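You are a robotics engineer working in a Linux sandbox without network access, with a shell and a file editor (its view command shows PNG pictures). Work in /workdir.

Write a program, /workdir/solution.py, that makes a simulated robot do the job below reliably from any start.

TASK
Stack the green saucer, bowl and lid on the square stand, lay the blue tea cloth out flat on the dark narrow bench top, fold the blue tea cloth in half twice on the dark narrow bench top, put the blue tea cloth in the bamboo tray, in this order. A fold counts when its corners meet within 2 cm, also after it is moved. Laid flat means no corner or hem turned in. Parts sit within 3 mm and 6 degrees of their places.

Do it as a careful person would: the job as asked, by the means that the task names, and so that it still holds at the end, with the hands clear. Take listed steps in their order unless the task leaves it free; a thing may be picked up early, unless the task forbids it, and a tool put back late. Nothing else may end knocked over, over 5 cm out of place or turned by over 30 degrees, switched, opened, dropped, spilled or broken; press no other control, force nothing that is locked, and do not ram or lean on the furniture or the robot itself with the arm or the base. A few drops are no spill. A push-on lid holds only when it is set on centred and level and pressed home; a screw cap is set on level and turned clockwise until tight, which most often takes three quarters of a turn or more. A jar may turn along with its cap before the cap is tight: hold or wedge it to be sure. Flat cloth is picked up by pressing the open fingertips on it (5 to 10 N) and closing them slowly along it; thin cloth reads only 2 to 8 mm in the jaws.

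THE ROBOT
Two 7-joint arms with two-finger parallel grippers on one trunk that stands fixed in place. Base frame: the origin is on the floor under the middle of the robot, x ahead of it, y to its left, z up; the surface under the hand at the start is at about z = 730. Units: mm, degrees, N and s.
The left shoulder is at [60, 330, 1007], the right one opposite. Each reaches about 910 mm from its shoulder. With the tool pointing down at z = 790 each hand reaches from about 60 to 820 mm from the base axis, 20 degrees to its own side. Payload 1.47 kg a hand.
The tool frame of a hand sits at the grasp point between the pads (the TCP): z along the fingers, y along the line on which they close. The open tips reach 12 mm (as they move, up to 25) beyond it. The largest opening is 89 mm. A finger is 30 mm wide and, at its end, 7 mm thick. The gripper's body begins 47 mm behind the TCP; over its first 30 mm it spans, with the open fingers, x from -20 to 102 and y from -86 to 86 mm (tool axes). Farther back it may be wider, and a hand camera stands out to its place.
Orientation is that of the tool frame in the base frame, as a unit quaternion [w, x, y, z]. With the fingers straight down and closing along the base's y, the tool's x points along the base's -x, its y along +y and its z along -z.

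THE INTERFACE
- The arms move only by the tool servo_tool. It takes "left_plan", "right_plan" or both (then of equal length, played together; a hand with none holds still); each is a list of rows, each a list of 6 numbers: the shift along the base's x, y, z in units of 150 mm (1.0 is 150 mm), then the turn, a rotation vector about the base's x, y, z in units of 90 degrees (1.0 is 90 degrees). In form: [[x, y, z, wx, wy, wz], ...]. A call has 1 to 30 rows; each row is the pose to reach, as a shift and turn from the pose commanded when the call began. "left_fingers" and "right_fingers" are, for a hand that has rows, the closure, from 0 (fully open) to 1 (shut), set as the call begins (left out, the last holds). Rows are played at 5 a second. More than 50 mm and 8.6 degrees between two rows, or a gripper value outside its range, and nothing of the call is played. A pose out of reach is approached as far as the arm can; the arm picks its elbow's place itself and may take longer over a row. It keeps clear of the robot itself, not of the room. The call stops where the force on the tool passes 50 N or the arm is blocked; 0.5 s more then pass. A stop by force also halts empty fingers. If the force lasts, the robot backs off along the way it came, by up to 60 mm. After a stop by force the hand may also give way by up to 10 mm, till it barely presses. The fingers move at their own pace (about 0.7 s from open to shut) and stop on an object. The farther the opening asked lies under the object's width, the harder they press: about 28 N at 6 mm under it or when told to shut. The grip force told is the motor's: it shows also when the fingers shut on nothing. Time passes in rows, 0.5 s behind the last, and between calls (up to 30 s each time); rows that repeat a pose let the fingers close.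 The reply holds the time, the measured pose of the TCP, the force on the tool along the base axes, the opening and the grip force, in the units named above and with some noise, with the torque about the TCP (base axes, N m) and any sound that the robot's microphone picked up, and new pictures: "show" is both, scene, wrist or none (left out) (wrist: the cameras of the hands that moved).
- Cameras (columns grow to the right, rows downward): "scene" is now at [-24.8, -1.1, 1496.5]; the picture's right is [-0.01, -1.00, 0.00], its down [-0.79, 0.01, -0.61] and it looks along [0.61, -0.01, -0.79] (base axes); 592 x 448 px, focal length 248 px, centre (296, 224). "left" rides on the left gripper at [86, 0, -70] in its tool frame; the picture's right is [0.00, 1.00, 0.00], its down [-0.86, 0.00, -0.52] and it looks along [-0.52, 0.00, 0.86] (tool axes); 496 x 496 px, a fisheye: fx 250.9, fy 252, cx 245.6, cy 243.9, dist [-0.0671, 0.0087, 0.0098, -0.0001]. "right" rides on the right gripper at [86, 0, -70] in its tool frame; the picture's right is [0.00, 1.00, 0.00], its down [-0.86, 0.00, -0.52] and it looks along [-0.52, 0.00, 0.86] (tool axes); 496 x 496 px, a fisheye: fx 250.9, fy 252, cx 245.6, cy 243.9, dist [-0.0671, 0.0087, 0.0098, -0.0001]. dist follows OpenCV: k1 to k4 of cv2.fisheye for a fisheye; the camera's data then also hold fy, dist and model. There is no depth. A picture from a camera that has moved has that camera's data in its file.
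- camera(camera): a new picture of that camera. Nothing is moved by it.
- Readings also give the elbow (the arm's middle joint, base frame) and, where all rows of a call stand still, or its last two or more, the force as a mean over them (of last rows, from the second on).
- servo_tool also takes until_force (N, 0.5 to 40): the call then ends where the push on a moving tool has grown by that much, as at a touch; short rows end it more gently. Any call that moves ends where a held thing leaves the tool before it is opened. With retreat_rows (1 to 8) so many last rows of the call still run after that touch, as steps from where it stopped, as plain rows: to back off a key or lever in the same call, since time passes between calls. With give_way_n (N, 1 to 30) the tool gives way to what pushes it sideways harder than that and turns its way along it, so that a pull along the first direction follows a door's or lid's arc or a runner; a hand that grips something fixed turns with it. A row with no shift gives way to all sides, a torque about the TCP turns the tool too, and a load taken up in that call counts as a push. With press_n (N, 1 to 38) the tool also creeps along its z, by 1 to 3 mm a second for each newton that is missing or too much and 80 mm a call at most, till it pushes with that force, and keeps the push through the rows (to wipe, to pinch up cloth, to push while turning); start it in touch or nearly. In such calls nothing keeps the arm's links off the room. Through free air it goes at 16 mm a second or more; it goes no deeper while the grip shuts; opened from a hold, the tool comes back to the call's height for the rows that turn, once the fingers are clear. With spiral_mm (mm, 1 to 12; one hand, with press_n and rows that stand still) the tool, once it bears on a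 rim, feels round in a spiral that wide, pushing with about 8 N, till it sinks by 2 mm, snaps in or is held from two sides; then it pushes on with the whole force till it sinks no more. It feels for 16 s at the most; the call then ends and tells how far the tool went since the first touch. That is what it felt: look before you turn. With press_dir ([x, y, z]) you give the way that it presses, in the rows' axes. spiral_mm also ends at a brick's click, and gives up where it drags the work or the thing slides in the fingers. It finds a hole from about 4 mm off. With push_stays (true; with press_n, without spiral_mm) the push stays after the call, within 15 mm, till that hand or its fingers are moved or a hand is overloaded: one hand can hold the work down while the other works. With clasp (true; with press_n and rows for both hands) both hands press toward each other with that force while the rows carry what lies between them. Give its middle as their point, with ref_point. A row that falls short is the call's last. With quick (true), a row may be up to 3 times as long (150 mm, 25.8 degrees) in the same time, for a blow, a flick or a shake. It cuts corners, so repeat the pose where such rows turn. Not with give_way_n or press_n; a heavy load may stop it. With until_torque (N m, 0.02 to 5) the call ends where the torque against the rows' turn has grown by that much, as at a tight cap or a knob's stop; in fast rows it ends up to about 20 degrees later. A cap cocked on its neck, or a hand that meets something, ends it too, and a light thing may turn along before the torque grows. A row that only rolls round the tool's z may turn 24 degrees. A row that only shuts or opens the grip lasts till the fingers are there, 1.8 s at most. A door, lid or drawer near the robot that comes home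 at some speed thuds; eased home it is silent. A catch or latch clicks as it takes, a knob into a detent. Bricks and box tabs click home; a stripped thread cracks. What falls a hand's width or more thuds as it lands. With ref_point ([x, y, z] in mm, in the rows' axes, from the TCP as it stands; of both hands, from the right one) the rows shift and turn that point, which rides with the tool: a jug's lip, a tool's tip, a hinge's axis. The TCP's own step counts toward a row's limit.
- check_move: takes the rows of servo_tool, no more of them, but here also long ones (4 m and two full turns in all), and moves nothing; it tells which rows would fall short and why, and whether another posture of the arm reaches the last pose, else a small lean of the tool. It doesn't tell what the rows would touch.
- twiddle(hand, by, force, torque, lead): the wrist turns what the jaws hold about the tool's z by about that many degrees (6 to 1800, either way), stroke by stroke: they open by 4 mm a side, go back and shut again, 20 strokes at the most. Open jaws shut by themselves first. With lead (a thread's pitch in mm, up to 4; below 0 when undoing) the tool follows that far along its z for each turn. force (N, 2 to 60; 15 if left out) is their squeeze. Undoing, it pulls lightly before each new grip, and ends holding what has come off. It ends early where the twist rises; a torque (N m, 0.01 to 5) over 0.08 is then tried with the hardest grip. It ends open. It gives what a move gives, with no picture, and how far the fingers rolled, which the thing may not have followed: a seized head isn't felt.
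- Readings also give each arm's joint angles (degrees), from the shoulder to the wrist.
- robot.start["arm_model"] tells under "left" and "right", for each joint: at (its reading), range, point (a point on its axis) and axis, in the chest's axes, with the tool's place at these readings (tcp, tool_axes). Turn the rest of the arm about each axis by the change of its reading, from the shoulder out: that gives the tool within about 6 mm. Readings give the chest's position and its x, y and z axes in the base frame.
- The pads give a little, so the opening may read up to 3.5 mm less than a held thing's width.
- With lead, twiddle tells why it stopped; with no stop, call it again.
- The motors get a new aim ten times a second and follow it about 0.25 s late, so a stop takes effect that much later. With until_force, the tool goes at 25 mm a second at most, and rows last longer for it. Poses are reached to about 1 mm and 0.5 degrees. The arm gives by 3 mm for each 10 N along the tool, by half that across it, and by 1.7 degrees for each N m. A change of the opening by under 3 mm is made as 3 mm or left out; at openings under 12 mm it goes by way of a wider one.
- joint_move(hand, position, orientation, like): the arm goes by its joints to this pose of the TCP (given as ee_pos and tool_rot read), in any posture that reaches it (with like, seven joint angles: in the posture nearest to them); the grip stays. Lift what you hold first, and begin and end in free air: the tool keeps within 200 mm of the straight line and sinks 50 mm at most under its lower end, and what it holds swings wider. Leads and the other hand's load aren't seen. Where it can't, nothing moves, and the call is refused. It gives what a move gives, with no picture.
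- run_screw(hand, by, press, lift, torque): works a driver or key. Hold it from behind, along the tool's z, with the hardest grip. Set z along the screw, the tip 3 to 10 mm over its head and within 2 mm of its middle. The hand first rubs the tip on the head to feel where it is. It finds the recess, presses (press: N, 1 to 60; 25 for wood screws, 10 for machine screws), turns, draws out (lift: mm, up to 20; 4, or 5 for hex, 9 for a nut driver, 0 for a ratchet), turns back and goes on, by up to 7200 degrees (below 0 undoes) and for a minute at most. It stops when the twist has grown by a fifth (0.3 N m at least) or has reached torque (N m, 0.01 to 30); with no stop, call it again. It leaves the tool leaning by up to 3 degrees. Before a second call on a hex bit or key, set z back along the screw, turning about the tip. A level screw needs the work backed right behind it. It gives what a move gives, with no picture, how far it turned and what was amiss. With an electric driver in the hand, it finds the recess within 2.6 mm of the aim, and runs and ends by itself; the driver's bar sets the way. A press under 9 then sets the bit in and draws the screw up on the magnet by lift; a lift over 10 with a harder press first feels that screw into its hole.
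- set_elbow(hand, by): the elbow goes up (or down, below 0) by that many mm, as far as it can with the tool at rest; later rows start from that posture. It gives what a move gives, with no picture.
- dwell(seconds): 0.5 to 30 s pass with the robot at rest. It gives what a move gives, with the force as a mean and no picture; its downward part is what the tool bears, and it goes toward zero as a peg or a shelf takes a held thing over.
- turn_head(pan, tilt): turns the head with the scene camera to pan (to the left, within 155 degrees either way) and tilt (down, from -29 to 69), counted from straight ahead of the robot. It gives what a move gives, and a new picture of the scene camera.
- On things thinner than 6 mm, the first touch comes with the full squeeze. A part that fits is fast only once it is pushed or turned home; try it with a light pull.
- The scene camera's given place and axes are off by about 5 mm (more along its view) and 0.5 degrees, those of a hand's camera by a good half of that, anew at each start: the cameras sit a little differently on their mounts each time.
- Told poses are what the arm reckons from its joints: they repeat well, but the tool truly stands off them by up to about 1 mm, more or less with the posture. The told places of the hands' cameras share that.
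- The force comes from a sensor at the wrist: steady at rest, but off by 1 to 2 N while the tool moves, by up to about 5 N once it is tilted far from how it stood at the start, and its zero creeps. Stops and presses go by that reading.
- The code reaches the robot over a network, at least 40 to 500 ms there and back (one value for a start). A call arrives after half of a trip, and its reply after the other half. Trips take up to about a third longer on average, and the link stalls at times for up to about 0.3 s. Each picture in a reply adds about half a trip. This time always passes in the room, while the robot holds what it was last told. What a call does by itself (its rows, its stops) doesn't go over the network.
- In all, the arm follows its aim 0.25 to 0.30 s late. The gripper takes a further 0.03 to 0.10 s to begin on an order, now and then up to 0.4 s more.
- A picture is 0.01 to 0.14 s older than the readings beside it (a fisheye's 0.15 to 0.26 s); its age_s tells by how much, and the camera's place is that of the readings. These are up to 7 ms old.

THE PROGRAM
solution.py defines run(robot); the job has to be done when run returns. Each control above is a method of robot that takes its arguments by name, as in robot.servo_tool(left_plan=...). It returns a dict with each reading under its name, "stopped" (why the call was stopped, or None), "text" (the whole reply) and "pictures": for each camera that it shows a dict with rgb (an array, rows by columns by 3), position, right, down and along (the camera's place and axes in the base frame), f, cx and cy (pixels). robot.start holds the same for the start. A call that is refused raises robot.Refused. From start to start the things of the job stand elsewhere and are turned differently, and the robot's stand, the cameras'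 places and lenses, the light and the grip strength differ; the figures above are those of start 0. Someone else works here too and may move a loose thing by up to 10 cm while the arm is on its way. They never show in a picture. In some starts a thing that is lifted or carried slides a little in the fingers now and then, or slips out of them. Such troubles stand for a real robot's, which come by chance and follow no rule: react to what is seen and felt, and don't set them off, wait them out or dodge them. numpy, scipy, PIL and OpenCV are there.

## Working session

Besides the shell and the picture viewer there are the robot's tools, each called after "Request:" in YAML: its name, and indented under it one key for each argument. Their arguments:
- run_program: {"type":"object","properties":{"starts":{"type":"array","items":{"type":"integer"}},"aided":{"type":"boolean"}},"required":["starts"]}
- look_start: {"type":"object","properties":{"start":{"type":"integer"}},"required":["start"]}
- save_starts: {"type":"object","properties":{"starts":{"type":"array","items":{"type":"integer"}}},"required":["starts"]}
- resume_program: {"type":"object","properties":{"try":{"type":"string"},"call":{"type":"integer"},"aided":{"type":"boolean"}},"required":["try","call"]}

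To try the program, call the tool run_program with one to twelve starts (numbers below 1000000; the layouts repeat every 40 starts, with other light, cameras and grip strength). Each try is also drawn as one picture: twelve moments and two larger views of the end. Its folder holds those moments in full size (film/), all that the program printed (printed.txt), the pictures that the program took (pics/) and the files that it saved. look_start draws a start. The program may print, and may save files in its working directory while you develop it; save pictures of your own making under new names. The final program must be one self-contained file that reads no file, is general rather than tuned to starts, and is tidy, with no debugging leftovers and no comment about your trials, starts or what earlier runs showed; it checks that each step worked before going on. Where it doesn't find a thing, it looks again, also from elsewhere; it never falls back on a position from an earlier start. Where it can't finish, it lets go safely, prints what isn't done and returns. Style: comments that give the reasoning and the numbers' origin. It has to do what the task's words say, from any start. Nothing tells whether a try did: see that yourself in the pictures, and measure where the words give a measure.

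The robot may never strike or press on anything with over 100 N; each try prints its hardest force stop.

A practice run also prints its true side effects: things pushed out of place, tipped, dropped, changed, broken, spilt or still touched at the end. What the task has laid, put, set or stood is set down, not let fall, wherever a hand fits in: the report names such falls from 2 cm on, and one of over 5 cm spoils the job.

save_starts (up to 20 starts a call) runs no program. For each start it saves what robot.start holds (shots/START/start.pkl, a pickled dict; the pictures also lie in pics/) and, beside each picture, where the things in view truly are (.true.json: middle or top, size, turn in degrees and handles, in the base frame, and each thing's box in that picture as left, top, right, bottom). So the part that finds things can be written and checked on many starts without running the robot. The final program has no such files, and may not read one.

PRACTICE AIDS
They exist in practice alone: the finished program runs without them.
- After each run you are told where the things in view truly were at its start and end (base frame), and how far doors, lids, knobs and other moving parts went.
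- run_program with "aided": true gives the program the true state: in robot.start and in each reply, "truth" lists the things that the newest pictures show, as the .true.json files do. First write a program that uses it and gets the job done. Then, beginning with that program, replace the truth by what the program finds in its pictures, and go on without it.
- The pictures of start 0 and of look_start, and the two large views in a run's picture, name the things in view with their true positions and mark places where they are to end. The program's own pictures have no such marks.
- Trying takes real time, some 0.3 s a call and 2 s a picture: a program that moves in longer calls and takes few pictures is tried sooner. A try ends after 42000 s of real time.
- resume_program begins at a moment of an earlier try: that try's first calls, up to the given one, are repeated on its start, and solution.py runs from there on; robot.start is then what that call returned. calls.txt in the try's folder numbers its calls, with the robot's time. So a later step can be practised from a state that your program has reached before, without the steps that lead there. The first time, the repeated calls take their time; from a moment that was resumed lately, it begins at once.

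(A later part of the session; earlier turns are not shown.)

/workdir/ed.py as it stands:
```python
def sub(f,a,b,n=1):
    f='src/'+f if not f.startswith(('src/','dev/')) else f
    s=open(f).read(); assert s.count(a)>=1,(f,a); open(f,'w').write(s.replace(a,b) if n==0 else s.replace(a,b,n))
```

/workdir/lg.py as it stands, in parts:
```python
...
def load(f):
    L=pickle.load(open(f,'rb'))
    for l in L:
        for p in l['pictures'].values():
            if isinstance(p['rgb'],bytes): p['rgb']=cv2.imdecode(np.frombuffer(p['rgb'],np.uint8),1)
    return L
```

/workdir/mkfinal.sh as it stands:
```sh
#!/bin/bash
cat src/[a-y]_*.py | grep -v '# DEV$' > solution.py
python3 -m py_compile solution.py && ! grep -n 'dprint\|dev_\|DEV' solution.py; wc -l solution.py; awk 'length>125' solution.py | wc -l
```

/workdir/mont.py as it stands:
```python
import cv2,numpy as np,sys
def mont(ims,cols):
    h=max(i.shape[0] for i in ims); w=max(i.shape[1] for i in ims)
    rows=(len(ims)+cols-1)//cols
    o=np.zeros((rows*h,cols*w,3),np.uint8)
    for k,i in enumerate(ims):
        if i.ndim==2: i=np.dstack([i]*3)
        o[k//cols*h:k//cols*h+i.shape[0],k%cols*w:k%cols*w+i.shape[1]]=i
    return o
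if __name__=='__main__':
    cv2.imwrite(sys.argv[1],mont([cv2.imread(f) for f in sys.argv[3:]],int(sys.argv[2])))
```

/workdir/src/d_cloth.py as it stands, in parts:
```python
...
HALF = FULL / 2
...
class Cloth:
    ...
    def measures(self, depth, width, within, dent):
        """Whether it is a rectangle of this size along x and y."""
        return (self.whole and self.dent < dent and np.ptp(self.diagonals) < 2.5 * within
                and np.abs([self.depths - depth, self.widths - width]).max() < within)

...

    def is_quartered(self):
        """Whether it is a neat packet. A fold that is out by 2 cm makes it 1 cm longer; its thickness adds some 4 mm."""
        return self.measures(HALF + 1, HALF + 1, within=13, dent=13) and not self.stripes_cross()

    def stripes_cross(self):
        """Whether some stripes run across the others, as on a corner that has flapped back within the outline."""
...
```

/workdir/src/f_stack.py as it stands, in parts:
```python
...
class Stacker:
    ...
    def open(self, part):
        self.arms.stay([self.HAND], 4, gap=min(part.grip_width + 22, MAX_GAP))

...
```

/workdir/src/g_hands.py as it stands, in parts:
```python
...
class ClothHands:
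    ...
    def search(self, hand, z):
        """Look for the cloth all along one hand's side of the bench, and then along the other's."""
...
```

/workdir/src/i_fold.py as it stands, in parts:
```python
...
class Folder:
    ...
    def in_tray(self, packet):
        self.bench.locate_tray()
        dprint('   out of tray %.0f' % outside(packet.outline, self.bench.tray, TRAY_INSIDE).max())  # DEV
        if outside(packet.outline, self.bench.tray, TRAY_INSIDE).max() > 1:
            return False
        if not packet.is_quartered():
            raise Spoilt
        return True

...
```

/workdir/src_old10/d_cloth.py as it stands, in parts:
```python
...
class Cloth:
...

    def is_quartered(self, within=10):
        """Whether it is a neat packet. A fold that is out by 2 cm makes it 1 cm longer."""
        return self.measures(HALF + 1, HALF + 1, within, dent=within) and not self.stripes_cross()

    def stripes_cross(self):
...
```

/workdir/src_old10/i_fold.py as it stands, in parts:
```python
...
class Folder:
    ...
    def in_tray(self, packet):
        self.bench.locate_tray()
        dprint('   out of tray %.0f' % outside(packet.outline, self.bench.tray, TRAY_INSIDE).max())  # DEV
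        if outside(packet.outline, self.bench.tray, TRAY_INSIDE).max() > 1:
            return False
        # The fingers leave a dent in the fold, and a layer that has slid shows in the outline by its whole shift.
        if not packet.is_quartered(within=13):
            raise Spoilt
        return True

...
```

```bash
cd /workdir && ls runs/088_start4006/film; tail -32 runs/088_start4006/calls.txt | cut -c1-170; python3 - <<'E'
import glob,re,numpy as np
for d in sorted(glob.glob('runs/08[0-6]_start*')):
    try: L=open(d+'/dev.txt').read().split('\n')
    except: continue
    e=[l for l in L if ' END ' in l and 'SPREAD' in l]
    if e:
        C=np.array([list(map(float,m)) for m in re.findall(r'(-?\d+),(-?\d+),(-?\d+)',e[0])])
        if C[:,2].max()>12: print(d[5:],C[:,2],(C[:,:2]-C[:,:2].mean(0)).round().tolist(),re.search(r'SPREAD \S+',e[0])[0])
E
```

```text
00_0s.png
01_42s.png
02_78s.png
03_118s.png
04_172s.png
05_252s.png
06_316s.png
07_439s.png
08_614s.png
09_759s.png
10_888s.png
11_1013s.png
428 949.4 s servo_tool
429 951.8 s servo_tool
430 952.9 s servo_tool
431 954.0 s servo_tool
432 955.0 s servo_tool
433 956.1 s servo_tool
434 957.2 s servo_tool
435 958.9 s servo_tool
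436 960.2 s servo_tool
437 963.3 s servo_tool
438 966.2 s servo_tool
439 972.9 s servo_tool
440 979.7 s servo_tool
441 982.6 s servo_tool
442 982.7 s camera
443 984.0 s servo_tool
444 986.7 s servo_tool
445 990.5 s servo_tool
446 990.6 s camera
447 995.6 s servo_tool
448 997.6 s servo_tool
449 998.0 s camera
450 999.6 s servo_tool
451 1001.0 s servo_tool
452 1003.5 s servo_tool
453 1004.5 s joint_move
454 1006.9 s servo_tool
455 1007.1 s camera
456 1009.7 s servo_tool
457 1009.8 s camera
458 1012.6 s servo_tool
459 1013.4 s joint_move
080_start0 [13.  7.  6.  6.] [[5.0, 6.0], [-21.0, -28.0], [9.0, 10.0], [8.0, 12.0]] SPREAD 49.4
080_start12 [15. 10.  6.  6.] [[-2.0, -6.0], [2.0, -6.0], [0.0, 4.0], [-0.0, 6.0]] SPREAD 15.1
080_start43 [14.  6.  6.  6.] [[9.0, -6.0], [7.0, -0.0], [-0.0, -2.0], [-15.0, 8.0]] SPREAD 28.4
081_start22 [ 7.  6. 20. 19.] [[4.0, 2.0], [-0.0, 2.0], [-4.0, -2.0], [0.0, -4.0]] SPREAD 15.3
081_start6 [ 6. 13. 15. 14.] [[-1.0, 0.0], [-4.0, 0.0], [4.0, -1.0], [1.0, 1.0]] SPREAD 10.3
081_start81 [10. 10.  6. 14.] [[4.0, -0.0], [-0.0, -0.0], [3.0, 1.0], [-6.0, -0.0]] SPREAD 12.1
082_start25 [ 6. 14. 16.  6.] [[-6.0, 1.0], [4.0, -2.0], [2.0, 0.0], [-0.0, 0.0]] SPREAD 12.8
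082_start29 [ 6. 14. 16.  6.] [[-6.0, 0.0], [4.0, -4.0], [4.0, 2.0], [-0.0, 1.0]] SPREAD 14.3
082_start94 [16. 17.  7.  8.] [[-1.0, 0.0], [8.0, -1.0], [-3.0, 1.0], [-5.0, 0.0]] SPREAD 15.8
085_start244 [ 7.  6. 15. 14.] [[2.0, 1.0], [-3.0, 0.0], [-3.0, 0.0], [5.0, -1.0]] SPREAD 11.4
086_start321 [ 7.  7.  6. 19.] [[3.0, -1.0], [2.0, -0.0], [1.0, -0.0], [-5.0, 2.0]] SPREAD 14.7
086_start326 [16.  6.  6.  6.] [[-2.0, 6.0], [4.0, 0.0], [0.0, -4.0], [-2.0, -2.0]] SPREAD 13.8
086_start364 [ 7.  6. 17. 15.] [[5.0, 0.0], [-1.0, -2.0], [-5.0, 4.0], [2.0, -2.0]] SPREAD 14.7
086_start368 [11. 13.  6.  6.] [[-2.0, 6.0], [2.0, -2.0], [2.0, -4.0], [-2.0, -1.0]] SPREAD 11.6
086_start374 [ 7.  6.  6. 13.] [[2.0, 1.0], [0.0, -2.0], [0.0, 0.0], [-3.0, 1.0]] SPREAD 8.2
```

View /workdir/runs/088_start4006/film.png

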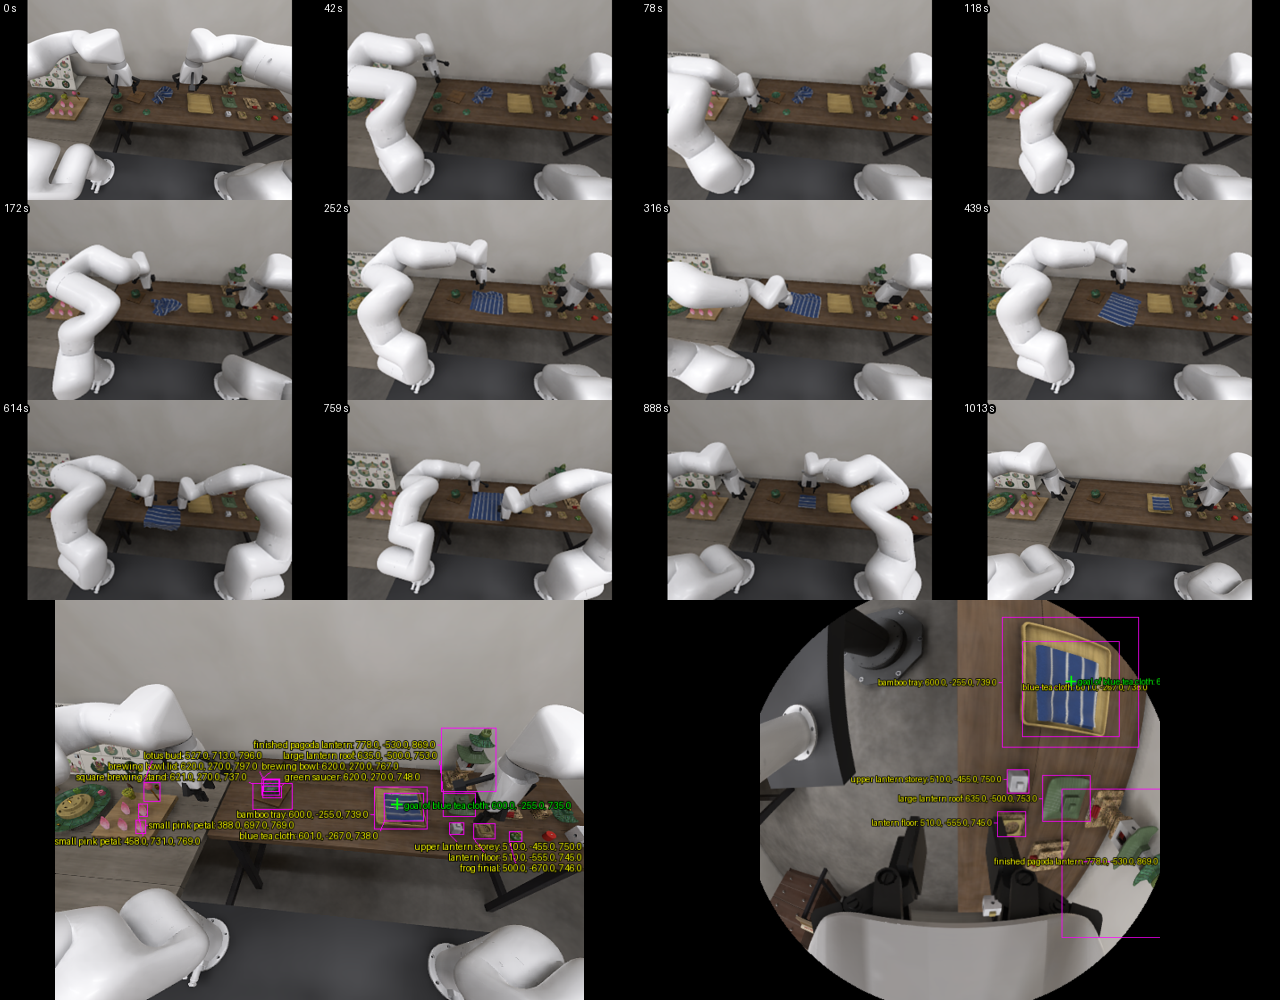

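```bash
cd /workdir && nproc; python3 sm.py 086 | sed 's/.*END/END/' ; for n in 070 071 072 073 074 075 076 077 078 079 080 081 082 084; do echo $n $(ls -d runs/${n}_* | wc -l) $(grep -h ' END ' runs/${n}_*/dev.txt 2>/dev/null| sed 's/ *#\([0-9]*\).*real/\1:/' | tr -d ' ' | head -4); done; ls -l --time-style=full-iso runs/088_start40*/calls.txt | awk '{print $7,$9}'
```

```text
2
END#335  0.0/0 1.0/0 0.0/0 real 1308 | The job is done.
END#257  1.0/0 1.0/0 1.4/0 real 930 | The job is done.
END#281  1.0/0 0.0/0 1.0/0 real 1002 | The job is done.
END#422  1.0/0 2.0/0 2.2/0 real 2003 | The job is done.
END#285  2.2/0 1.4/0 1.4/0 real 1028 | The job is done.
END#458  1.4/0 2.2/0 2.0/0 real 1891 | The job is done.
END#266  1.0/0 1.4/0 1.4/0 real 1014 | The job is done.
END#294  0.0/0 1.4/0 2.2/0 real 1077 | Not done: lay the cloth flat; fold the c
END#309  1.4/0 1.4/0 2.2/0 real 1172 | The job is done.
END#264  0.0/0 1.0/0 2.0/0 real 921 | The job is done.
END#288  1.0/0 1.0/0 0.0/0 real 969 | The job is done.
END#318  0.0/0 1.0/0 0.0/0 real 1213 | The job is done.
070 8 208:805 128:536 143:503 136:471
071 12 102:627 134:856 134:764 154:904
072 8 167:1050 150:979 161:1111 164:962
073 12 76:384 217:1088 171:815 97:582
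074 10 703:5983 190:989 182:808 499:3184
075 1
076 12 266:1562 267:1216 324:1167 262:1221
077 1
078 1
079 1
080 12 333:1662 404:2106 371:1675 261:1418
081 12 248:885 310:1314 430:1655 260:749
082 12 290:1632 292:1753 278:1544 549:2678
084 1
00:00:00.000000000 runs/088_start4003/calls.txt
00:00:00.000000000 runs/088_start4004/calls.txt
00:00:00.000000000 runs/088_start4006/calls.txt
00:00:00.000000000 runs/088_start4008/calls.txt
00:00:00.000000000 runs/088_start4009/calls.txt
00:00:00.000000000 runs/088_start4010/calls.txt
00:00:00.000000000 runs/088_start4011/calls.txt
00:00:00.000000000 runs/088_start4012/calls.txt
00:00:00.000000000 runs/088_start4013/calls.txt
00:00:00.000000000 runs/088_start4014/calls.txt
00:00:00.000000000 runs/088_start4015/calls.txt
00:00:00.000000000 runs/088_start4023/calls.txt
```

```bash
cd /workdir && python3 - <<'E'
from ed import sub
sub('d_cloth.py','''    def is_quartered(self):
        """Whether it is a neat packet. A fold that is out by 2 cm makes it 1 cm longer; its thickness adds some 4 mm."""
        return self.measures(HALF + 1, HALF + 1, within=13, dent=13) and not self.stripes_cross()''','''    def is_quartered(self, within=10):
        """Whether it is a neat packet. A fold that is out by 2 cm makes it 1 cm longer along x."""
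        return (self.measures(HALF + 1, HALF + 1, within, dent=within) and self.depths.mean() < HALF + 9
                and not self.stripes_cross())''')
sub('i_fold.py','''        if not packet.is_quartered():''','''        # The fingers leave a dent in the fold, and a layer that has slid shows in the outline by its whole shift.
        if not packet.is_quartered(within=13):''')
E
./mkfinal.sh; cp solution.py cand_089.py; python3 ur.py 088_start4015 847 60 460 left | cut -c1-70; python3 ur.py 088_start4011 847 340 420 right
```

```text
1860 solution.py
0
95 l [660.  51.] d 133 213 w 144 159 dd 39 dent 29.3 yaw -48  
105 l [553.  17.] d 127 214 w 158 160 dd 36 dent 28.8 yaw -44  
120 l [548.  11.] d 183 125 w 148 268 dd 20 dent 25.8 yaw 14  
150 l [572.  20.] d 250 266 w 208 256 dd 52 dent 18.0 yaw 3  
173 l [552.  22.] d 180 313 w 207 183 dd 162 dent 27.6 yaw 5  
200 l [626.  40.] d 168 139 w 254 240 dd 88 dent 24.3 yaw 18  
208 l [548.  10.] d 161 133 w 232 259 dd 46 dent 16.5 yaw 9  
218 l [555.  13.] d 141 164 w 258 240 dd 79 dent 16.3 yaw 28  
242 l [556.  15.] d 137 161 w 257 242 dd 79 dent 17.9 yaw 27  
250 l [553.  12.] d 141 161 w 253 244 dd 82 dent 20.3 yaw 27  
273 l [552.  14.] d 139 160 w 260 245 dd 88 dent 21.3 yaw 27  
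282 l [550.  12.] d 141 161 w 259 245 dd 89 dent 21.4 yaw 27  
310 l [566.  14.] d 232 236 w 222 215 dd 19 dent 12.4 yaw 1  
321 l [565.  21.] d 271 240 w 220 216 dd 26 dent 14.5 yaw 2  
338 l [565.  27.] d 271 248 w 210 210 dd 17 dent 15.9 yaw 0  
347 l [557.  23.] d 199 197 w 262 200 dd 23 dent 12.4 yaw 42  
358 l [570.  29.] d 180 284 w 221 224 dd 61 dent 14.2 yaw -30  
372 l [571.  33.] d 179 284 w 222 227 dd 57 dent 15.6 yaw -27  
399 l [564.  12.] d 281 261 w 285 216 dd 52 dent 17.3 yaw 0  
412 l [562.  10.] d 270 264 w 283 219 dd 42 dent 15.5 yaw 1  
436 l [567.   4.] d 277 270 w 276 265 dd 14 dent 7.4 yaw -2  
447 l [562.   6.] d 275 273 w 277 270 dd 1 dent 5.1 yaw -3  
449 l [562.   6.] d 274 274 w 277 270 dd 1 dent 5.9 yaw -3 F 
451 l [563.   6.] d 277 272 w 276 271 dd 4 dent 7.5 yaw -3 F 
353 r [600.  -2.] d 149 153 w 145 143 dd 3 dent 6.9 yaw 1 P 
366 r [465.  -0.] d 122 128 w 149 149 dd 0 dent 4.6 yaw 1 P 
379 r [463.   0.] d 121 124 w 149 150 dd 2 dent 4.6 yaw -0 P 
382 r [461. -49.] d 77 145 w 57 41 dd 33 dent 17.7 yaw 2  
409 r [ 598. -262.] d 154 147 w 148 144 dd 7 dent 8.2 yaw 0 P 
413 r [ 599. -258.] d 153 147 w 146 144 dd 1 dent 8.6 yaw 2 P 
```

Request:
run_program:
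  starts: [5001,5006,5011,5024,5025,5027,5028,5029,5031,5033,5034,5035]

```text
start 5001: the program ran to its end; ended at 618 s after 289 calls; force stops 0; side effects: none; picture: runs/089_start5001/film.png
truly, at the start (base frame, mm): square brewing stand middle [482.0, 231.0, 737.0], turned -56.0 degrees; green saucer middle [543.0, 388.0, 739.0], turned 115.0 degrees; brewing bowl middle [338.0, 314.0, 753.0], turned 161.0 degrees; brewing bowl lid middle [320.0, 195.0, 743.0], turned -113.0 degrees; blue tea cloth middle [406.0, 14.0, 746.0], its own corners [[394.0, -30.0, 731.0], [380.0, 67.0, 732.0], [483.0, 100.0, 731.0], [424.0, -120.0, 731.0]], 35% lying open; dark narrow bench top top [424.0, -265.0, 730.0], turned -90.0 degrees; cloth tray top [400.0, -255.0, 735.0], turned -90.0 degrees; bamboo tray middle [400.0, -255.0, 739.0], turned -90.0 degrees
truly, at the end (base frame, mm): square brewing stand middle [482.0, 231.0, 737.0], turned -56.0 degrees; green saucer middle [483.0, 231.0, 748.0], turned 163.0 degrees; brewing bowl middle [484.0, 232.0, 767.0], turned 161.0 degrees; brewing bowl lid middle [484.0, 232.0, 797.0], turned -113.0 degrees; blue tea cloth middle [403.0, -259.0, 738.0], its own corners [[458.0, -190.0, 755.0], [457.0, -193.0, 751.0], [470.0, -193.0, 736.0], [468.0, -195.0, 736.0]], 26% lying open; dark narrow bench top top [424.0, -265.0, 730.0], turned -90.0 degrees; cloth tray top [400.0, -255.0, 735.0], turned -90.0 degrees; upper lantern storey middle [310.0, -455.0, 750.0], turned -90.0 degrees; large lantern roof middle [435.0, -500.0, 753.0], turned -90.0 degrees; finished pagoda lantern middle [577.0, -530.0, 869.0], turned -90.0 degrees; bamboo tray middle [400.0, -255.0, 739.0], turned -90.0 degrees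; lantern floor middle [310.0, -555.0, 745.0], turned -90.0 degrees; lotus bud middle [327.0, 712.0, 796.0], turned -90.0 degrees; lantern plinth middle [439.0, -680.0, 748.0], turned -90.0 degrees; frog finial middle [300.0, -670.0, 746.0], turned -90.0 degrees; small pink petal middle [258.0, 731.0, 769.0], turned 0.0 degrees
The job is done.

start 5006: the program ran to its end; ended at 838 s after 389 calls; force stops 0; side effects: none; picture: runs/089_start5006/film.png
truly, at the start (base frame, mm): square brewing stand middle [621.0, 270.0, 737.0], turned 74.0 degrees; green saucer middle [609.0, 428.0, 739.0], turned 171.0 degrees; brewing bowl middle [466.0, 370.0, 753.0], turned -72.0 degrees; brewing bowl lid middle [477.0, 158.0, 743.0], turned -143.0 degrees; blue tea cloth middle [649.0, 62.0, 751.0], its own corners [[614.0, 23.0, 731.0], [609.0, 139.0, 731.0], [636.0, 106.0, 773.0], [679.0, -36.0, 731.0]], 25% lying open; dark narrow bench top top [624.0, -265.0, 730.0], turned -90.0 degrees; cloth tray top [600.0, -255.0, 735.0], turned -90.0 degrees; bamboo tray middle [600.0, -255.0, 739.0], turned -90.0 degrees; upper lantern storey middle [510.0, -455.0, 750.0], turned -90.0 degrees
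truly, at the end (base frame, mm): square brewing stand middle [621.0, 270.0, 737.0], turned 74.0 degrees; green saucer middle [621.0, 270.0, 748.0], turned 162.0 degrees; brewing bowl middle [621.0, 270.0, 767.0], turned -69.0 degrees; brewing bowl lid middle [621.0, 270.0, 797.0], turned -143.0 degrees; blue tea cloth middle [599.0, -261.0, 738.0], its own corners [[670.0, -196.0, 736.0], [665.0, -197.0, 736.0], [657.0, -195.0, 740.0], [659.0, -194.0, 738.0]], 27% lying open; dark narrow bench top top [624.0, -265.0, 730.0], turned -90.0 degrees; cloth tray top [600.0, -255.0, 735.0], turned -90.0 degrees; upper lantern storey middle [510.0, -455.0, 750.0], turned -90.0 degrees; lantern floor middle [510.0, -555.0, 745.0], turned -90.0 degrees; bamboo tray middle [600.0, -255.0, 739.0], turned -90.0 degrees; large lantern roof middle [635.0, -500.0, 753.0], turned -90.0 degrees; small pink petal middle [388.0, 697.0, 769.0], turned 0.0 degrees; lotus bud middle [527.0, 713.0, 796.0], turned -90.0 degrees; frog finial middle [500.0, -670.0, 746.0], turned -90.0 degrees; small pink petal middle [458.0, 731.0, 769.0], turned 0.0 degrees; finished pagoda lantern middle [778.0, -530.0, 869.0], turned -90.0 degrees
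Spreading the cloth: the fingers caught nothing; looking again.
The job is done.

start 5011: the program ran to its end; ended at 822 s after 349 calls; force stops 0; side effects: none; picture: runs/089_start5011/film.png
truly, at the start (base frame, mm): square brewing stand middle [723.0, 255.0, 737.0], turned 80.0 degrees; green saucer middle [719.0, 441.0, 739.0], turned 27.0 degrees; brewing bowl middle [514.0, 250.0, 753.0], turned 79.0 degrees; brewing bowl lid middle [472.0, 349.0, 743.0], turned 113.0 degrees; blue tea cloth middle [715.0, -17.0, 747.0], its own corners [[718.0, -65.0, 731.0], [691.0, 45.0, 731.0], [784.0, 66.0, 731.0], [745.0, -142.0, 731.0]], 30% lying open; dark narrow bench top top [624.0, -265.0, 730.0], turned -90.0 degrees; cloth tray top [600.0, -255.0, 735.0], turned -90.0 degrees; bamboo tray middle [600.0, -255.0, 739.0], turned -90.0 degrees
truly, at the end (base frame, mm): square brewing stand middle [723.0, 255.0, 737.0], turned 80.0 degrees; green saucer middle [722.0, 255.0, 748.0], turned 27.0 degrees; brewing bowl middle [723.0, 256.0, 767.0], turned 87.0 degrees; brewing bowl lid middle [722.0, 255.0, 797.0], turned 113.0 degrees; blue tea cloth middle [601.0, -258.0, 738.0], its own corners [[670.0, -195.0, 737.0], [663.0, -196.0, 736.0], [663.0, -190.0, 738.0], [671.0, -193.0, 738.0]], 27% lying open; dark narrow bench top top [624.0, -265.0, 730.0], turned -90.0 degrees; cloth tray top [600.0, -255.0, 735.0], turned -90.0 degrees; upper lantern storey middle [510.0, -455.0, 750.0], turned -90.0 degrees; lantern floor middle [510.0, -555.0, 745.0], turned -90.0 degrees; bamboo tray middle [600.0, -255.0, 739.0], turned -90.0 degrees; large lantern roof middle [635.0, -500.0, 753.0], turned -90.0 degrees; small pink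 petal middle [388.0, 697.0, 769.0], turned 0.0 degrees; lotus bud middle [527.0, 713.0, 796.0], turned -90.0 degrees; frog finial middle [500.0, -670.0, 746.0], turned -90.0 degrees; small pink petal middle [458.0, 731.0, 769.0], turned 0.0 degrees; finished pagoda lantern middle [778.0, -530.0, 869.0], turned -90.0 degrees
Spreading the cloth: the fingers caught nothing; looking again.
The job is done.

start 5024: the program ran to its end; ended at 1770 s after 761 calls; force stops 0; side effects: none; picture: runs/089_start5024/film.png
truly, at the start (base frame, mm): square brewing stand middle [552.0, 317.0, 737.0], turned -94.0 degrees; green saucer middle [524.0, 444.0, 739.0], turned -89.0 degrees; brewing bowl middle [399.0, 212.0, 753.0], turned 102.0 degrees; brewing bowl lid middle [377.0, 525.0, 743.0], turned -104.0 degrees; blue tea cloth middle [584.0, 110.0, 746.0], its own corners [[559.0, 56.0, 734.0], [560.0, 182.0, 731.0], [652.0, 202.0, 733.0], [604.0, -17.0, 731.0]], 32% lying open; dark narrow bench top top [524.0, -165.0, 730.0], turned -90.0 degrees; cloth tray top [500.0, -155.0, 735.0], turned -90.0 degrees; bamboo tray middle [500.0, -155.0, 739.0], turned -90.0 degrees; upper lantern storey middle [410.0, -355.0, 750.0], turned -90.0 degrees
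truly, at the end (base frame, mm): square brewing stand middle [552.0, 317.0, 737.0], turned -94.0 degrees; green saucer middle [552.0, 317.0, 748.0], turned -89.0 degrees; brewing bowl middle [551.0, 317.0, 767.0], turned 102.0 degrees; brewing bowl lid middle [550.0, 318.0, 797.0], turned -104.0 degrees; blue tea cloth middle [499.0, -155.0, 739.0], its own corners [[569.0, -93.0, 736.0], [555.0, -90.0, 746.0], [557.0, -87.0, 748.0], [566.0, -90.0, 736.0]], 27% lying open; dark narrow bench top top [524.0, -165.0, 730.0], turned -90.0 degrees; cloth tray top [500.0, -155.0, 735.0], turned -90.0 degrees; upper lantern storey middle [410.0, -355.0, 750.0], turned -90.0 degrees; lantern floor middle [410.0, -455.0, 745.0], turned -90.0 degrees; large lantern roof middle [535.0, -400.0, 753.0], turned -90.0 degrees; frog finial middle [400.0, -570.0, 746.0], turned -90.0 degrees; finished pagoda lantern middle [678.0, -430.0, 869.0], turned -90.0 degrees; lantern plinth middle [540.0, -580.0, 748.0], turned -90.0 degrees; bamboo tray middle [500.0, -155.0, 739.0], turned -90.0 degrees; red candle middle [410.0, -690.0, 742.0], turned -90.0 degrees; lantern column middle [515.0, -705.0, 757.0], turned -90.0 degrees
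The folds are not neat; laying the cloth flat again.
Spreading the cloth: the fingers caught nothing; looking again.
The folds are not neat; laying the cloth flat again.
Spreading the cloth: the fingers caught nothing; looking again.
The job is done.

start 5025: the program ran to its end; ended at 551 s after 269 calls; force stops 0; side effects: none; picture: runs/089_start5025/film.png
truly, at the start (base frame, mm): square brewing stand middle [643.0, 291.0, 737.0], turned -74.0 degrees; green saucer middle [651.0, 435.0, 739.0], turned 49.0 degrees; brewing bowl middle [482.0, 400.0, 753.0], turned 155.0 degrees; brewing bowl lid middle [401.0, 215.0, 743.0], turned 89.0 degrees; blue tea cloth middle [575.0, 66.0, 747.0], its own corners [[541.0, 10.0, 731.0], [537.0, 121.0, 731.0], [647.0, 158.0, 731.0], [604.0, -65.0, 731.0]], 35% lying open; dark narrow bench top top [574.0, -215.0, 730.0], turned -90.0 degrees; cloth tray top [550.0, -205.0, 735.0], turned -90.0 degrees; bamboo tray middle [550.0, -205.0, 739.0], turned -90.0 degrees; upper lantern storey middle [460.0, -405.0, 750.0], turned -90.0 degrees
truly, at the end (base frame, mm): square brewing stand middle [643.0, 291.0, 737.0], turned -74.0 degrees; green saucer middle [644.0, 290.0, 748.0], turned 40.0 degrees; brewing bowl middle [644.0, 291.0, 767.0], turned 155.0 degrees; brewing bowl lid middle [643.0, 292.0, 797.0], turned 89.0 degrees; blue tea cloth middle [550.0, -209.0, 738.0], its own corners [[613.0, -140.0, 738.0], [612.0, -143.0, 736.0], [613.0, -144.0, 736.0], [607.0, -135.0, 740.0]], 27% lying open; dark narrow bench top top [574.0, -215.0, 730.0], turned -90.0 degrees; cloth tray top [550.0, -205.0, 735.0], turned -90.0 degrees; upper lantern storey middle [460.0, -405.0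, 750.0], turned -90.0 degrees; lantern floor middle [460.0, -505.0, 745.0], turned -90.0 degrees; large lantern roof middle [585.0, -450.0, 753.0], turned -90.0 degrees; bamboo tray middle [550.0, -205.0, 739.0], turned -90.0 degrees; frog finial middle [450.0, -620.0, 746.0], turned -90.0 degrees; finished pagoda lantern middle [727.0, -480.0, 869.0], turned -90.0 degrees; lantern plinth middle [589.0, -630.0, 748.0], turned -90.0 degrees; lotus bud middle [477.0, 762.0, 796.0], turned -90.0 degrees; small pink petal middle [338.0, 747.0, 769.0], turned 0.0 degrees
The job is done.

start 5027: the program ran to its end; ended at 839 s after 394 calls; force stops 0; side effects: none; picture: runs/089_start5027/film.png
truly, at the start (base frame, mm): square brewing stand middle [726.0, 199.0, 737.0], turned -67.0 degrees; green saucer middle [768.0, 401.0, 739.0], turned 50.0 degrees; brewing bowl middle [622.0, 358.0, 753.0], turned -130.0 degrees; brewing bowl lid middle [569.0, 234.0, 743.0], turned -73.0 degrees; blue tea cloth middle [777.0, 60.0, 745.0], its own corners [[768.0, 8.0, 731.0], [742.0, 120.0, 731.0], [881.0, 114.0, 731.0], [794.0, -67.0, 731.0]], 30% lying open; dark narrow bench top top [724.0, -265.0, 730.0], turned -90.0 degrees; cloth tray top [700.0, -255.0, 735.0], turned -90.0 degrees; bamboo tray middle [700.0, -255.0, 739.0], turned -90.0 degrees; upper lantern storey middle [610.0, -455.0, 750.0], turned -90.0 degrees
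truly, at the end (base frame, mm): square brewing stand middle [728.0, 200.0, 737.0], turned -67.0 degrees; green saucer middle [727.0, 200.0, 748.0], turned 45.0 degrees; brewing bowl middle [728.0, 199.0, 767.0], turned -130.0 degrees; brewing bowl lid middle [728.0, 200.0, 797.0], turned -73.0 degrees; blue tea cloth middle [700.0, -258.0, 738.0], its own corners [[764.0, -188.0, 737.0], [766.0, -193.0, 737.0], [762.0, -195.0, 736.0], [756.0, -185.0, 739.0]], 27% lying open; dark narrow bench top top [724.0, -265.0, 730.0], turned -90.0 degrees; cloth tray top [700.0, -255.0, 735.0], turned -90.0 degrees; upper lantern storey middle [610.0, -455.0, 750.0], turned -90.0 degrees; lantern floor middle [610.0, -555.0, 745.0], turned -90.0 degrees; small pink petal middle [488.0, 697.0, 769.0], turned 0.0 degrees; bamboo tray middle [700.0, -255.0, 739.0], turned -90.0 degrees; frog finial middle [600.0, -670.0, 746.0], turned -90.0 degrees; lotus bud middle [627.0, 713.0, 796.0], turned -90.0 degrees; large lantern roof middle [735.0, -500.0, 753.0], turned -90.0 degrees; small pink petal middle [558.0, 731.0, 769.0], turned 0.0 degrees
The job is done.

start 5028: the program ran to its end; ended at 619 s after 273 calls; force stops 0; side effects: none; picture: runs/089_start5028/film.png
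truly, at the start (base frame, mm): square brewing stand middle [609.0, 201.0, 737.0], turned -91.0 degrees; green saucer middle [582.0, 374.0, 739.0], turned -70.0 degrees; brewing bowl middle [359.0, 417.0, 753.0], turned -128.0 degrees; brewing bowl lid middle [356.0, 217.0, 743.0], turned -105.0 degrees; blue tea cloth middle [485.0, 43.0, 747.0], its own corners [[496.0, 1.0, 731.0], [459.0, 93.0, 732.0], [512.0, 138.0, 731.0], [547.0, -81.0, 731.0]], 32% lying open; dark narrow bench top top [524.0, -265.0, 730.0], turned -90.0 degrees; cloth tray top [500.0, -255.0, 735.0], turned -90.0 degrees; bamboo tray middle [500.0, -255.0, 739.0], turned -90.0 degrees
truly, at the end (base frame, mm): square brewing stand middle [607.0, 201.0, 737.0], turned -91.0 degrees; green saucer middle [607.0, 201.0, 748.0], turned -70.0 degrees; brewing bowl middle [607.0, 201.0, 767.0], turned -127.0 degrees; brewing bowl lid middle [607.0, 201.0, 797.0], turned -105.0 degrees; blue tea cloth middle [501.0, -258.0, 738.0], its own corners [[565.0, -192.0, 737.0], [563.0, -193.0, 737.0], [566.0, -192.0, 736.0], [559.0, -187.0, 738.0]], 27% lying open; dark narrow bench top top [524.0, -265.0, 730.0], turned -90.0 degrees; cloth tray top [500.0, -255.0, 735.0], turned -90.0 degrees; upper lantern storey middle [410.0, -455.0, 750.0], turned -90.0 degrees; lantern floor middle [410.0, -555.0, 745.0], turned -90.0 degrees; bamboo tray middle [500.0, -255.0, 739.0], turned -90.0 degrees; large lantern roof middle [535.0, -500.0, 753.0], turned -90.0 degrees; finished pagoda lantern middle [677.0, -530.0, 869.0], turned -90.0 degrees; lotus bud middle [427.0, 712.0, 796.0], turned -90.0 degrees; frog finial middle [400.0, -670.0, 746.0], turned -90.0 degrees; small pink petal middle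 [288.0, 697.0, 769.0], turned 0.0 degrees; lantern plinth middle [539.0, -680.0, 748.0], turned -90.0 degrees
The job is done.

start 5029: the program ran to its end; ended at 610 s after 307 calls; force stops 0; side effects: none; picture: runs/089_start5029/film.png
truly, at the start (base frame, mm): square brewing stand middle [636.0, 235.0, 737.0], turned -68.0 degrees; green saucer middle [691.0, 388.0, 739.0], turned -175.0 degrees; brewing bowl middle [482.0, 407.0, 753.0], turned -16.0 degrees; brewing bowl lid middle [473.0, 205.0, 743.0], turned -70.0 degrees; blue tea cloth middle [631.0, 32.0, 748.0], its own corners [[645.0, -12.0, 731.0], [595.0, 79.0, 732.0], [686.0, 121.0, 731.0], [658.0, -94.0, 731.0]], 32% lying open; dark narrow bench top top [624.0, -265.0, 730.0], turned -90.0 degrees; cloth tray top [600.0, -255.0, 735.0], turned -90.0 degrees; bamboo tray middle [600.0, -255.0, 739.0], turned -90.0 degrees; upper lantern storey middle [510.0, -455.0, 750.0], turned -90.0 degrees
truly, at the end (base frame, mm): square brewing stand middle [636.0, 235.0, 737.0], turned -68.0 degrees; green saucer middle [636.0, 234.0, 748.0], turned -172.0 degrees; brewing bowl middle [637.0, 235.0, 767.0], turned -14.0 degrees; brewing bowl lid middle [636.0, 236.0, 797.0], turned -70.0 degrees; blue tea cloth middle [603.0, -257.0, 738.0], its own corners [[664.0, -190.0, 748.0], [665.0, -193.0, 747.0], [668.0, -192.0, 736.0], [664.0, -191.0, 736.0]], 26% lying open; dark narrow bench top top [624.0, -265.0, 730.0], turned -90.0 degrees; cloth tray top [600.0, -255.0, 735.0], turned -90.0 degrees; upper lantern storey middle [510.0, -455.0, 750.0], turned -90.0 degrees; lantern floor middle [510.0, -555.0, 745.0], turned -90.0 degrees; bamboo tray middle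 [600.0, -255.0, 739.0], turned -90.0 degrees; large lantern roof middle [635.0, -500.0, 753.0], turned -90.0 degrees; small pink petal middle [388.0, 697.0, 769.0], turned 0.0 degrees; lotus bud middle [527.0, 712.0, 796.0], turned -90.0 degrees; frog finial middle [500.0, -670.0, 746.0], turned -90.0 degrees; small pink petal middle [458.0, 731.0, 769.0], turned 0.0 degrees; finished pagoda lantern middle [777.0, -530.0, 869.0], turned -90.0 degrees
Spreading the cloth: the fingers caught nothing; looking again.
The job is done.

start 5031: the program ran to its end; ended at 827 s after 396 calls; force stops 0; side effects: none; picture: runs/089_start5031/film.png
truly, at the start (base frame, mm): square brewing stand middle [621.0, 244.0, 737.0], turned -143.0 degrees; green saucer middle [707.0, 410.0, 739.0], turned 160.0 degrees; brewing bowl middle [567.0, 395.0, 753.0], turned 84.0 degrees; brewing bowl lid middle [476.0, 255.0, 743.0], turned -78.0 degrees; blue tea cloth middle [653.0, 19.0, 747.0], its own corners [[630.0, -39.0, 731.0], [621.0, 83.0, 731.0], [719.0, 118.0, 731.0], [697.0, -96.0, 731.0]], 34% lying open; dark narrow bench top top [624.0, -265.0, 730.0], turned -90.0 degrees; cloth tray top [600.0, -255.0, 735.0], turned -90.0 degrees; bamboo tray middle [600.0, -255.0, 739.0], turned -90.0 degrees; upper lantern storey middle [510.0, -455.0, 750.0], turned -90.0 degrees
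truly, at the end (base frame, mm): square brewing stand middle [621.0, 244.0, 737.0], turned -143.0 degrees; green saucer middle [622.0, 244.0, 748.0], turned -134.0 degrees; brewing bowl middle [621.0, 244.0, 767.0], turned 84.0 degrees; brewing bowl lid middle [621.0, 244.0, 797.0], turned -78.0 degrees; blue tea cloth middle [603.0, -259.0, 738.0], its own corners [[672.0, -197.0, 736.0], [668.0, -196.0, 736.0], [663.0, -193.0, 748.0], [661.0, -202.0, 745.0]], 26% lying open; dark narrow bench top top [624.0, -265.0, 730.0], turned -90.0 degrees; cloth tray top [600.0, -255.0, 735.0], turned -90.0 degrees; upper lantern storey middle [510.0, -455.0, 750.0], turned -90.0 degrees; lantern floor middle [510.0, -555.0, 745.0], turned -90.0 degrees; bamboo tray middle [600.0, -255.0, 739.0], turned -90.0 degrees; large lantern roof middle [635.0, -500.0, 753.0], turned -90.0 degrees; small pink petal middle [388.0, 697.0, 769.0], turned 0.0 degrees; lotus bud middle [527.0, 713.0, 796.0], turned -90.0 degrees; frog finial middle [500.0, -670.0, 746.0], turned -90.0 degrees; small pink petal middle [458.0, 731.0, 769.0], turned 0.0 degrees; finished pagoda lantern middle [778.0, -530.0, 869.0], turned -90.0 degrees
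Spreading the cloth: the fingers caught nothing; looking again.
Spreading the cloth: the fingers caught nothing; looking again.
The job is done.

start 5033: the program ran to its end; ended at 562 s after 265 calls; force stops 0; side effects: none; picture: runs/089_start5033/film.png
truly, at the start (base frame, mm): square brewing stand middle [584.0, 232.0, 737.0], turned 18.0 degrees; green saucer middle [686.0, 382.0, 739.0], turned -81.0 degrees; brewing bowl middle [472.0, 377.0, 753.0], turned 77.0 degrees; brewing bowl lid middle [446.0, 259.0, 743.0], turned 91.0 degrees; blue tea cloth middle [722.0, -5.0, 747.0], its own corners [[697.0, -66.0, 733.0], [695.0, 54.0, 731.0], [766.0, 95.0, 731.0], [755.0, -132.0, 731.0]], 33% lying open; dark narrow bench top top [624.0, -265.0, 730.0], turned -90.0 degrees; cloth tray top [600.0, -255.0, 735.0], turned -90.0 degrees; bamboo tray middle [600.0, -255.0, 739.0], turned -90.0 degrees
truly, at the end (base frame, mm): square brewing stand middle [584.0, 232.0, 737.0], turned 18.0 degrees; green saucer middle [584.0, 232.0, 748.0], turned -85.0 degrees; brewing bowl middle [584.0, 232.0, 767.0], turned 77.0 degrees; brewing bowl lid middle [584.0, 233.0, 797.0], turned 91.0 degrees; blue tea cloth middle [602.0, -260.0, 738.0], its own corners [[668.0, -196.0, 738.0], [668.0, -198.0, 737.0], [666.0, -199.0, 736.0], [663.0, -191.0, 738.0]], 27% lying open; dark narrow bench top top [624.0, -265.0, 730.0], turned -90.0 degrees; cloth tray top [600.0, -255.0, 735.0], turned -90.0 degrees; upper lantern storey middle [510.0, -455.0, 750.0], turned -90.0 degrees; lantern floor middle [510.0, -555.0, 745.0], turned -90.0 degrees; bamboo tray middle [600.0, -255.0, 739.0], turned -90.0 degrees; large lantern roof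 middle [635.0, -500.0, 753.0], turned -90.0 degrees; small pink petal middle [388.0, 697.0, 769.0], turned 0.0 degrees; lotus bud middle [527.0, 713.0, 796.0], turned -90.0 degrees; frog finial middle [500.0, -670.0, 746.0], turned -90.0 degrees; small pink petal middle [458.0, 731.0, 769.0], turned 0.0 degrees; finished pagoda lantern middle [778.0, -530.0, 869.0], turned -90.0 degrees
The job is done.

start 5034: the program ran to its end; ended at 1041 s after 449 calls; force stops 0; side effects: none; picture: runs/089_start5034/film.png
truly, at the start (base frame, mm): square brewing stand middle [529.0, 230.0, 737.0], turned -96.0 degrees; green saucer middle [666.0, 430.0, 739.0], turned -27.0 degrees; brewing bowl middle [415.0, 362.0, 753.0], turned -25.0 degrees; brewing bowl lid middle [373.0, 218.0, 743.0], turned -29.0 degrees; blue tea cloth middle [532.0, 19.0, 745.0], its own corners [[497.0, -33.0, 731.0], [535.0, 80.0, 731.0], [626.0, 98.0, 742.0], [509.0, -108.0, 731.0]], 32% lying open; dark narrow bench top top [524.0, -265.0, 730.0], turned -90.0 degrees; cloth tray top [500.0, -255.0, 735.0], turned -90.0 degrees; bamboo tray middle [500.0, -255.0, 739.0], turned -90.0 degrees
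truly, at the end (base frame, mm): square brewing stand middle [529.0, 230.0, 737.0], turned -96.0 degrees; green saucer middle [528.0, 229.0, 748.0], turned -28.0 degrees; brewing bowl middle [528.0, 230.0, 767.0], turned -19.0 degrees; brewing bowl lid middle [528.0, 229.0, 797.0], turned -29.0 degrees; blue tea cloth middle [503.0, -258.0, 738.0], its own corners [[562.0, -191.0, 739.0], [568.0, -194.0, 740.0], [570.0, -197.0, 736.0], [565.0, -194.0, 736.0]], 26% lying open; dark narrow bench top top [524.0, -265.0, 730.0], turned -90.0 degrees; cloth tray top [500.0, -255.0, 735.0], turned -90.0 degrees; upper lantern storey middle [410.0, -455.0, 750.0], turned -90.0 degrees; lantern floor middle [410.0, -555.0, 745.0], turned -90.0 degrees; bamboo tray middle [500.0, -255.0, 739.0], turned -90.0 degrees; large lantern roof middle [535.0, -500.0, 753.0], turned -90.0 degrees; finished pagoda lantern middle [678.0, -530.0, 869.0], turned -90.0 degrees; lotus bud middle [427.0, 713.0, 796.0], turned -90.0 degrees; frog finial middle [400.0, -670.0, 746.0], turned -90.0 degrees; small pink petal middle [288.0, 697.0, 769.0], turned 0.0 degrees; lantern plinth middle [540.0, -680.0, 748.0], turned -90.0 degrees
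The folds are not neat; laying the cloth flat again.
The job is done.

start 5035: the program ran to its end; ended at 161 s after 79 calls; force stops 0; side effects: none; picture: runs/089_start5035/film.png
truly, at the start (base frame, mm): square brewing stand middle [365.0, 161.0, 737.0], turned 158.0 degrees; green saucer middle [505.0, 395.0, 739.0], turned -130.0 degrees; brewing bowl middle [338.0, 474.0, 753.0], turned 42.0 degrees; brewing bowl lid middle [362.0, 310.0, 743.0], turned 84.0 degrees; blue tea cloth middle [571.0, 38.0, 747.0], its own corners [[573.0, -5.0, 731.0], [548.0, 92.0, 731.0], [624.0, 138.0, 731.0], [610.0, -95.0, 731.0]], 35% lying open; dark narrow bench top top [474.0, -215.0, 730.0], turned -90.0 degrees; cloth tray top [450.0, -205.0, 735.0], turned -90.0 degrees; bamboo tray middle [450.0, -205.0, 739.0], turned -90.0 degrees; upper lantern storey middle [360.0, -405.0, 750.0], turned -90.0 degrees
truly, at the end (base frame, mm): square brewing stand middle [367.0, 114.0, 737.0], turned 158.0 degrees; green saucer middle [366.0, 105.0, 753.0], turned -125.0 degrees; brewing bowl middle [387.0, 222.0, 755.0], turned 23.0 degrees; brewing bowl lid middle [362.0, 310.0, 743.0], turned 84.0 degrees; blue tea cloth middle [571.0, 38.0, 747.0], its own corners [[573.0, -5.0, 731.0], [548.0, 92.0, 731.0], [624.0, 138.0, 731.0], [610.0, -95.0, 731.0]], 35% lying open; dark narrow bench top top [474.0, -215.0, 730.0], turned -90.0 degrees; cloth tray top [450.0, -205.0, 735.0], turned -90.0 degrees; upper lantern storey middle [360.0, -405.0, 750.0], turned -90.0 degrees; large lantern roof middle [485.0, -450.0, 753.0], turned -90.0 degrees; lantern floor middle [360.0, -505.0, 745.0], turned -90.0 degrees; finished pagoda lantern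 middle [627.0, -480.0, 869.0], turned -90.0 degrees; bamboo tray middle [450.0, -205.0, 739.0], turned -90.0 degrees; frog finial middle [350.0, -620.0, 746.0], turned -90.0 degrees; lantern plinth middle [489.0, -630.0, 748.0], turned -90.0 degrees; lotus bud middle [377.0, 762.0, 796.0], turned -90.0 degrees
Stopping: the bowl was not found.
Not done: stack the tea set; lay the cloth flat; fold the cloth twice; put the cloth in the tray.
```

```bash
cd /workdir; cat runs/089_start5035/calls.txt | awk '{printf "%s:%s:%s ", $1,$2,substr($4,1,3)}'; echo; python3 - <<'E'
import glob,json,cv2,numpy as np
from mont import mont
F=sorted(glob.glob('runs/089_start5035/pics/*left.png'),key=lambda f:int(f.split('/')[-1].split('_')[0]))
ims=[]
for f in F:
    p=json.load(open(f[:-3]+'json')); k=int(f.split('/')[-1].split('_')[0]); print(k,np.round(p['position']),end='; ')
    im=cv2.resize(cv2.imread(f)[:400,48:448],(260,260),interpolation=cv2.INTER_AREA); cv2.putText(im,str(k),(4,16),0,.6,(0,255,255),2); ims.append(im)
cv2.imwrite('v/a.png',mont(ims[4:],6))
E
```

```text
1:2.0:ser 2:4.8:joi 3:7.5:joi 4:7.9:cam 5:10.4:ser 6:10.8:cam 7:13.1:ser 8:13.5:cam 9:18.8:ser 10:21.2:ser 11:21.6:cam 12:22.5:cam 13:25.5:ser 14:27.1:joi 15:29.2:ser 16:29.6:cam 17:32.9:ser 18:33.3:cam 19:38.6:ser 20:41.0:ser 21:41.5:cam 22:46.9:ser 23:49.3:ser 24:49.7:cam 25:52.8:ser 26:53.2:cam 27:56.8:ser 28:57.2:cam 29:59.9:ser 30:60.4:cam 31:64.2:ser 32:64.6:cam 33:66.7:ser 34:67.1:cam 35:70.7:ser 36:73.0:ser 37:76.0:ser 38:76.5:cam 39:80.1:ser 40:81.5:ser 41:84.6:ser 42:86.7:ser 43:88.0:ser 44:90.5:ser 45:91.0:cam 46:94.2:ser 47:94.6:cam 48:97.9:ser 49:98.4:cam 50:101.0:ser 51:101.5:cam 52:103.9:ser 53:106.1:ser 54:109.5:ser 55:109.9:cam 56:112.8:ser 57:114.2:ser 58:115.6:ser 59:120.2:ser 60:122.2:ser 61:122.6:cam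 62:125.5:ser 63:126.9:ser 64:129.1:ser 65:129.5:cam 66:133.1:ser 67:133.6:cam 68:137.0:ser 69:137.5:cam 70:141.4:ser 71:141.9:cam 72:145.6:ser 73:146.2:cam 74:151.7:ser 75:152.1:cam 76:154.7:ser 77:156.6:ser 78:159.4:ser 79:160.7:joi 
0 [ 293.  266. 1131.]; 5 [ 380.  244. 1095.]; 20 [ 457.  226. 1035.]; 23 [366. 125. 945.]; 27 [367. 202. 945.]; 31 [ 457.  217. 1035.]; 34 [ 457.  225. 1035.]; 36 [ 457.  366. 1035.]; 39 [504. 310. 899.]; 41 [504. 309. 838.]; 44 [505. 310. 824.]; 49 [364. 143. 861.]; 58 [364. 161. 945.]; 61 [337. 388. 916.]; 63 [338. 387. 866.]; 66 [338. 387. 840.]; 71 [364. 143. 880.]; 79 [367.  73. 871.]; 84 [ 362.  100. 1035.]; 86 [ 457.  226. 1034.]; 89 [ 457.  366. 1034.]; 91 [ 456.   86. 1034.]; 94 [ 456.  -54. 1035.]; 96 [ 457.  506. 1034.]; 
```

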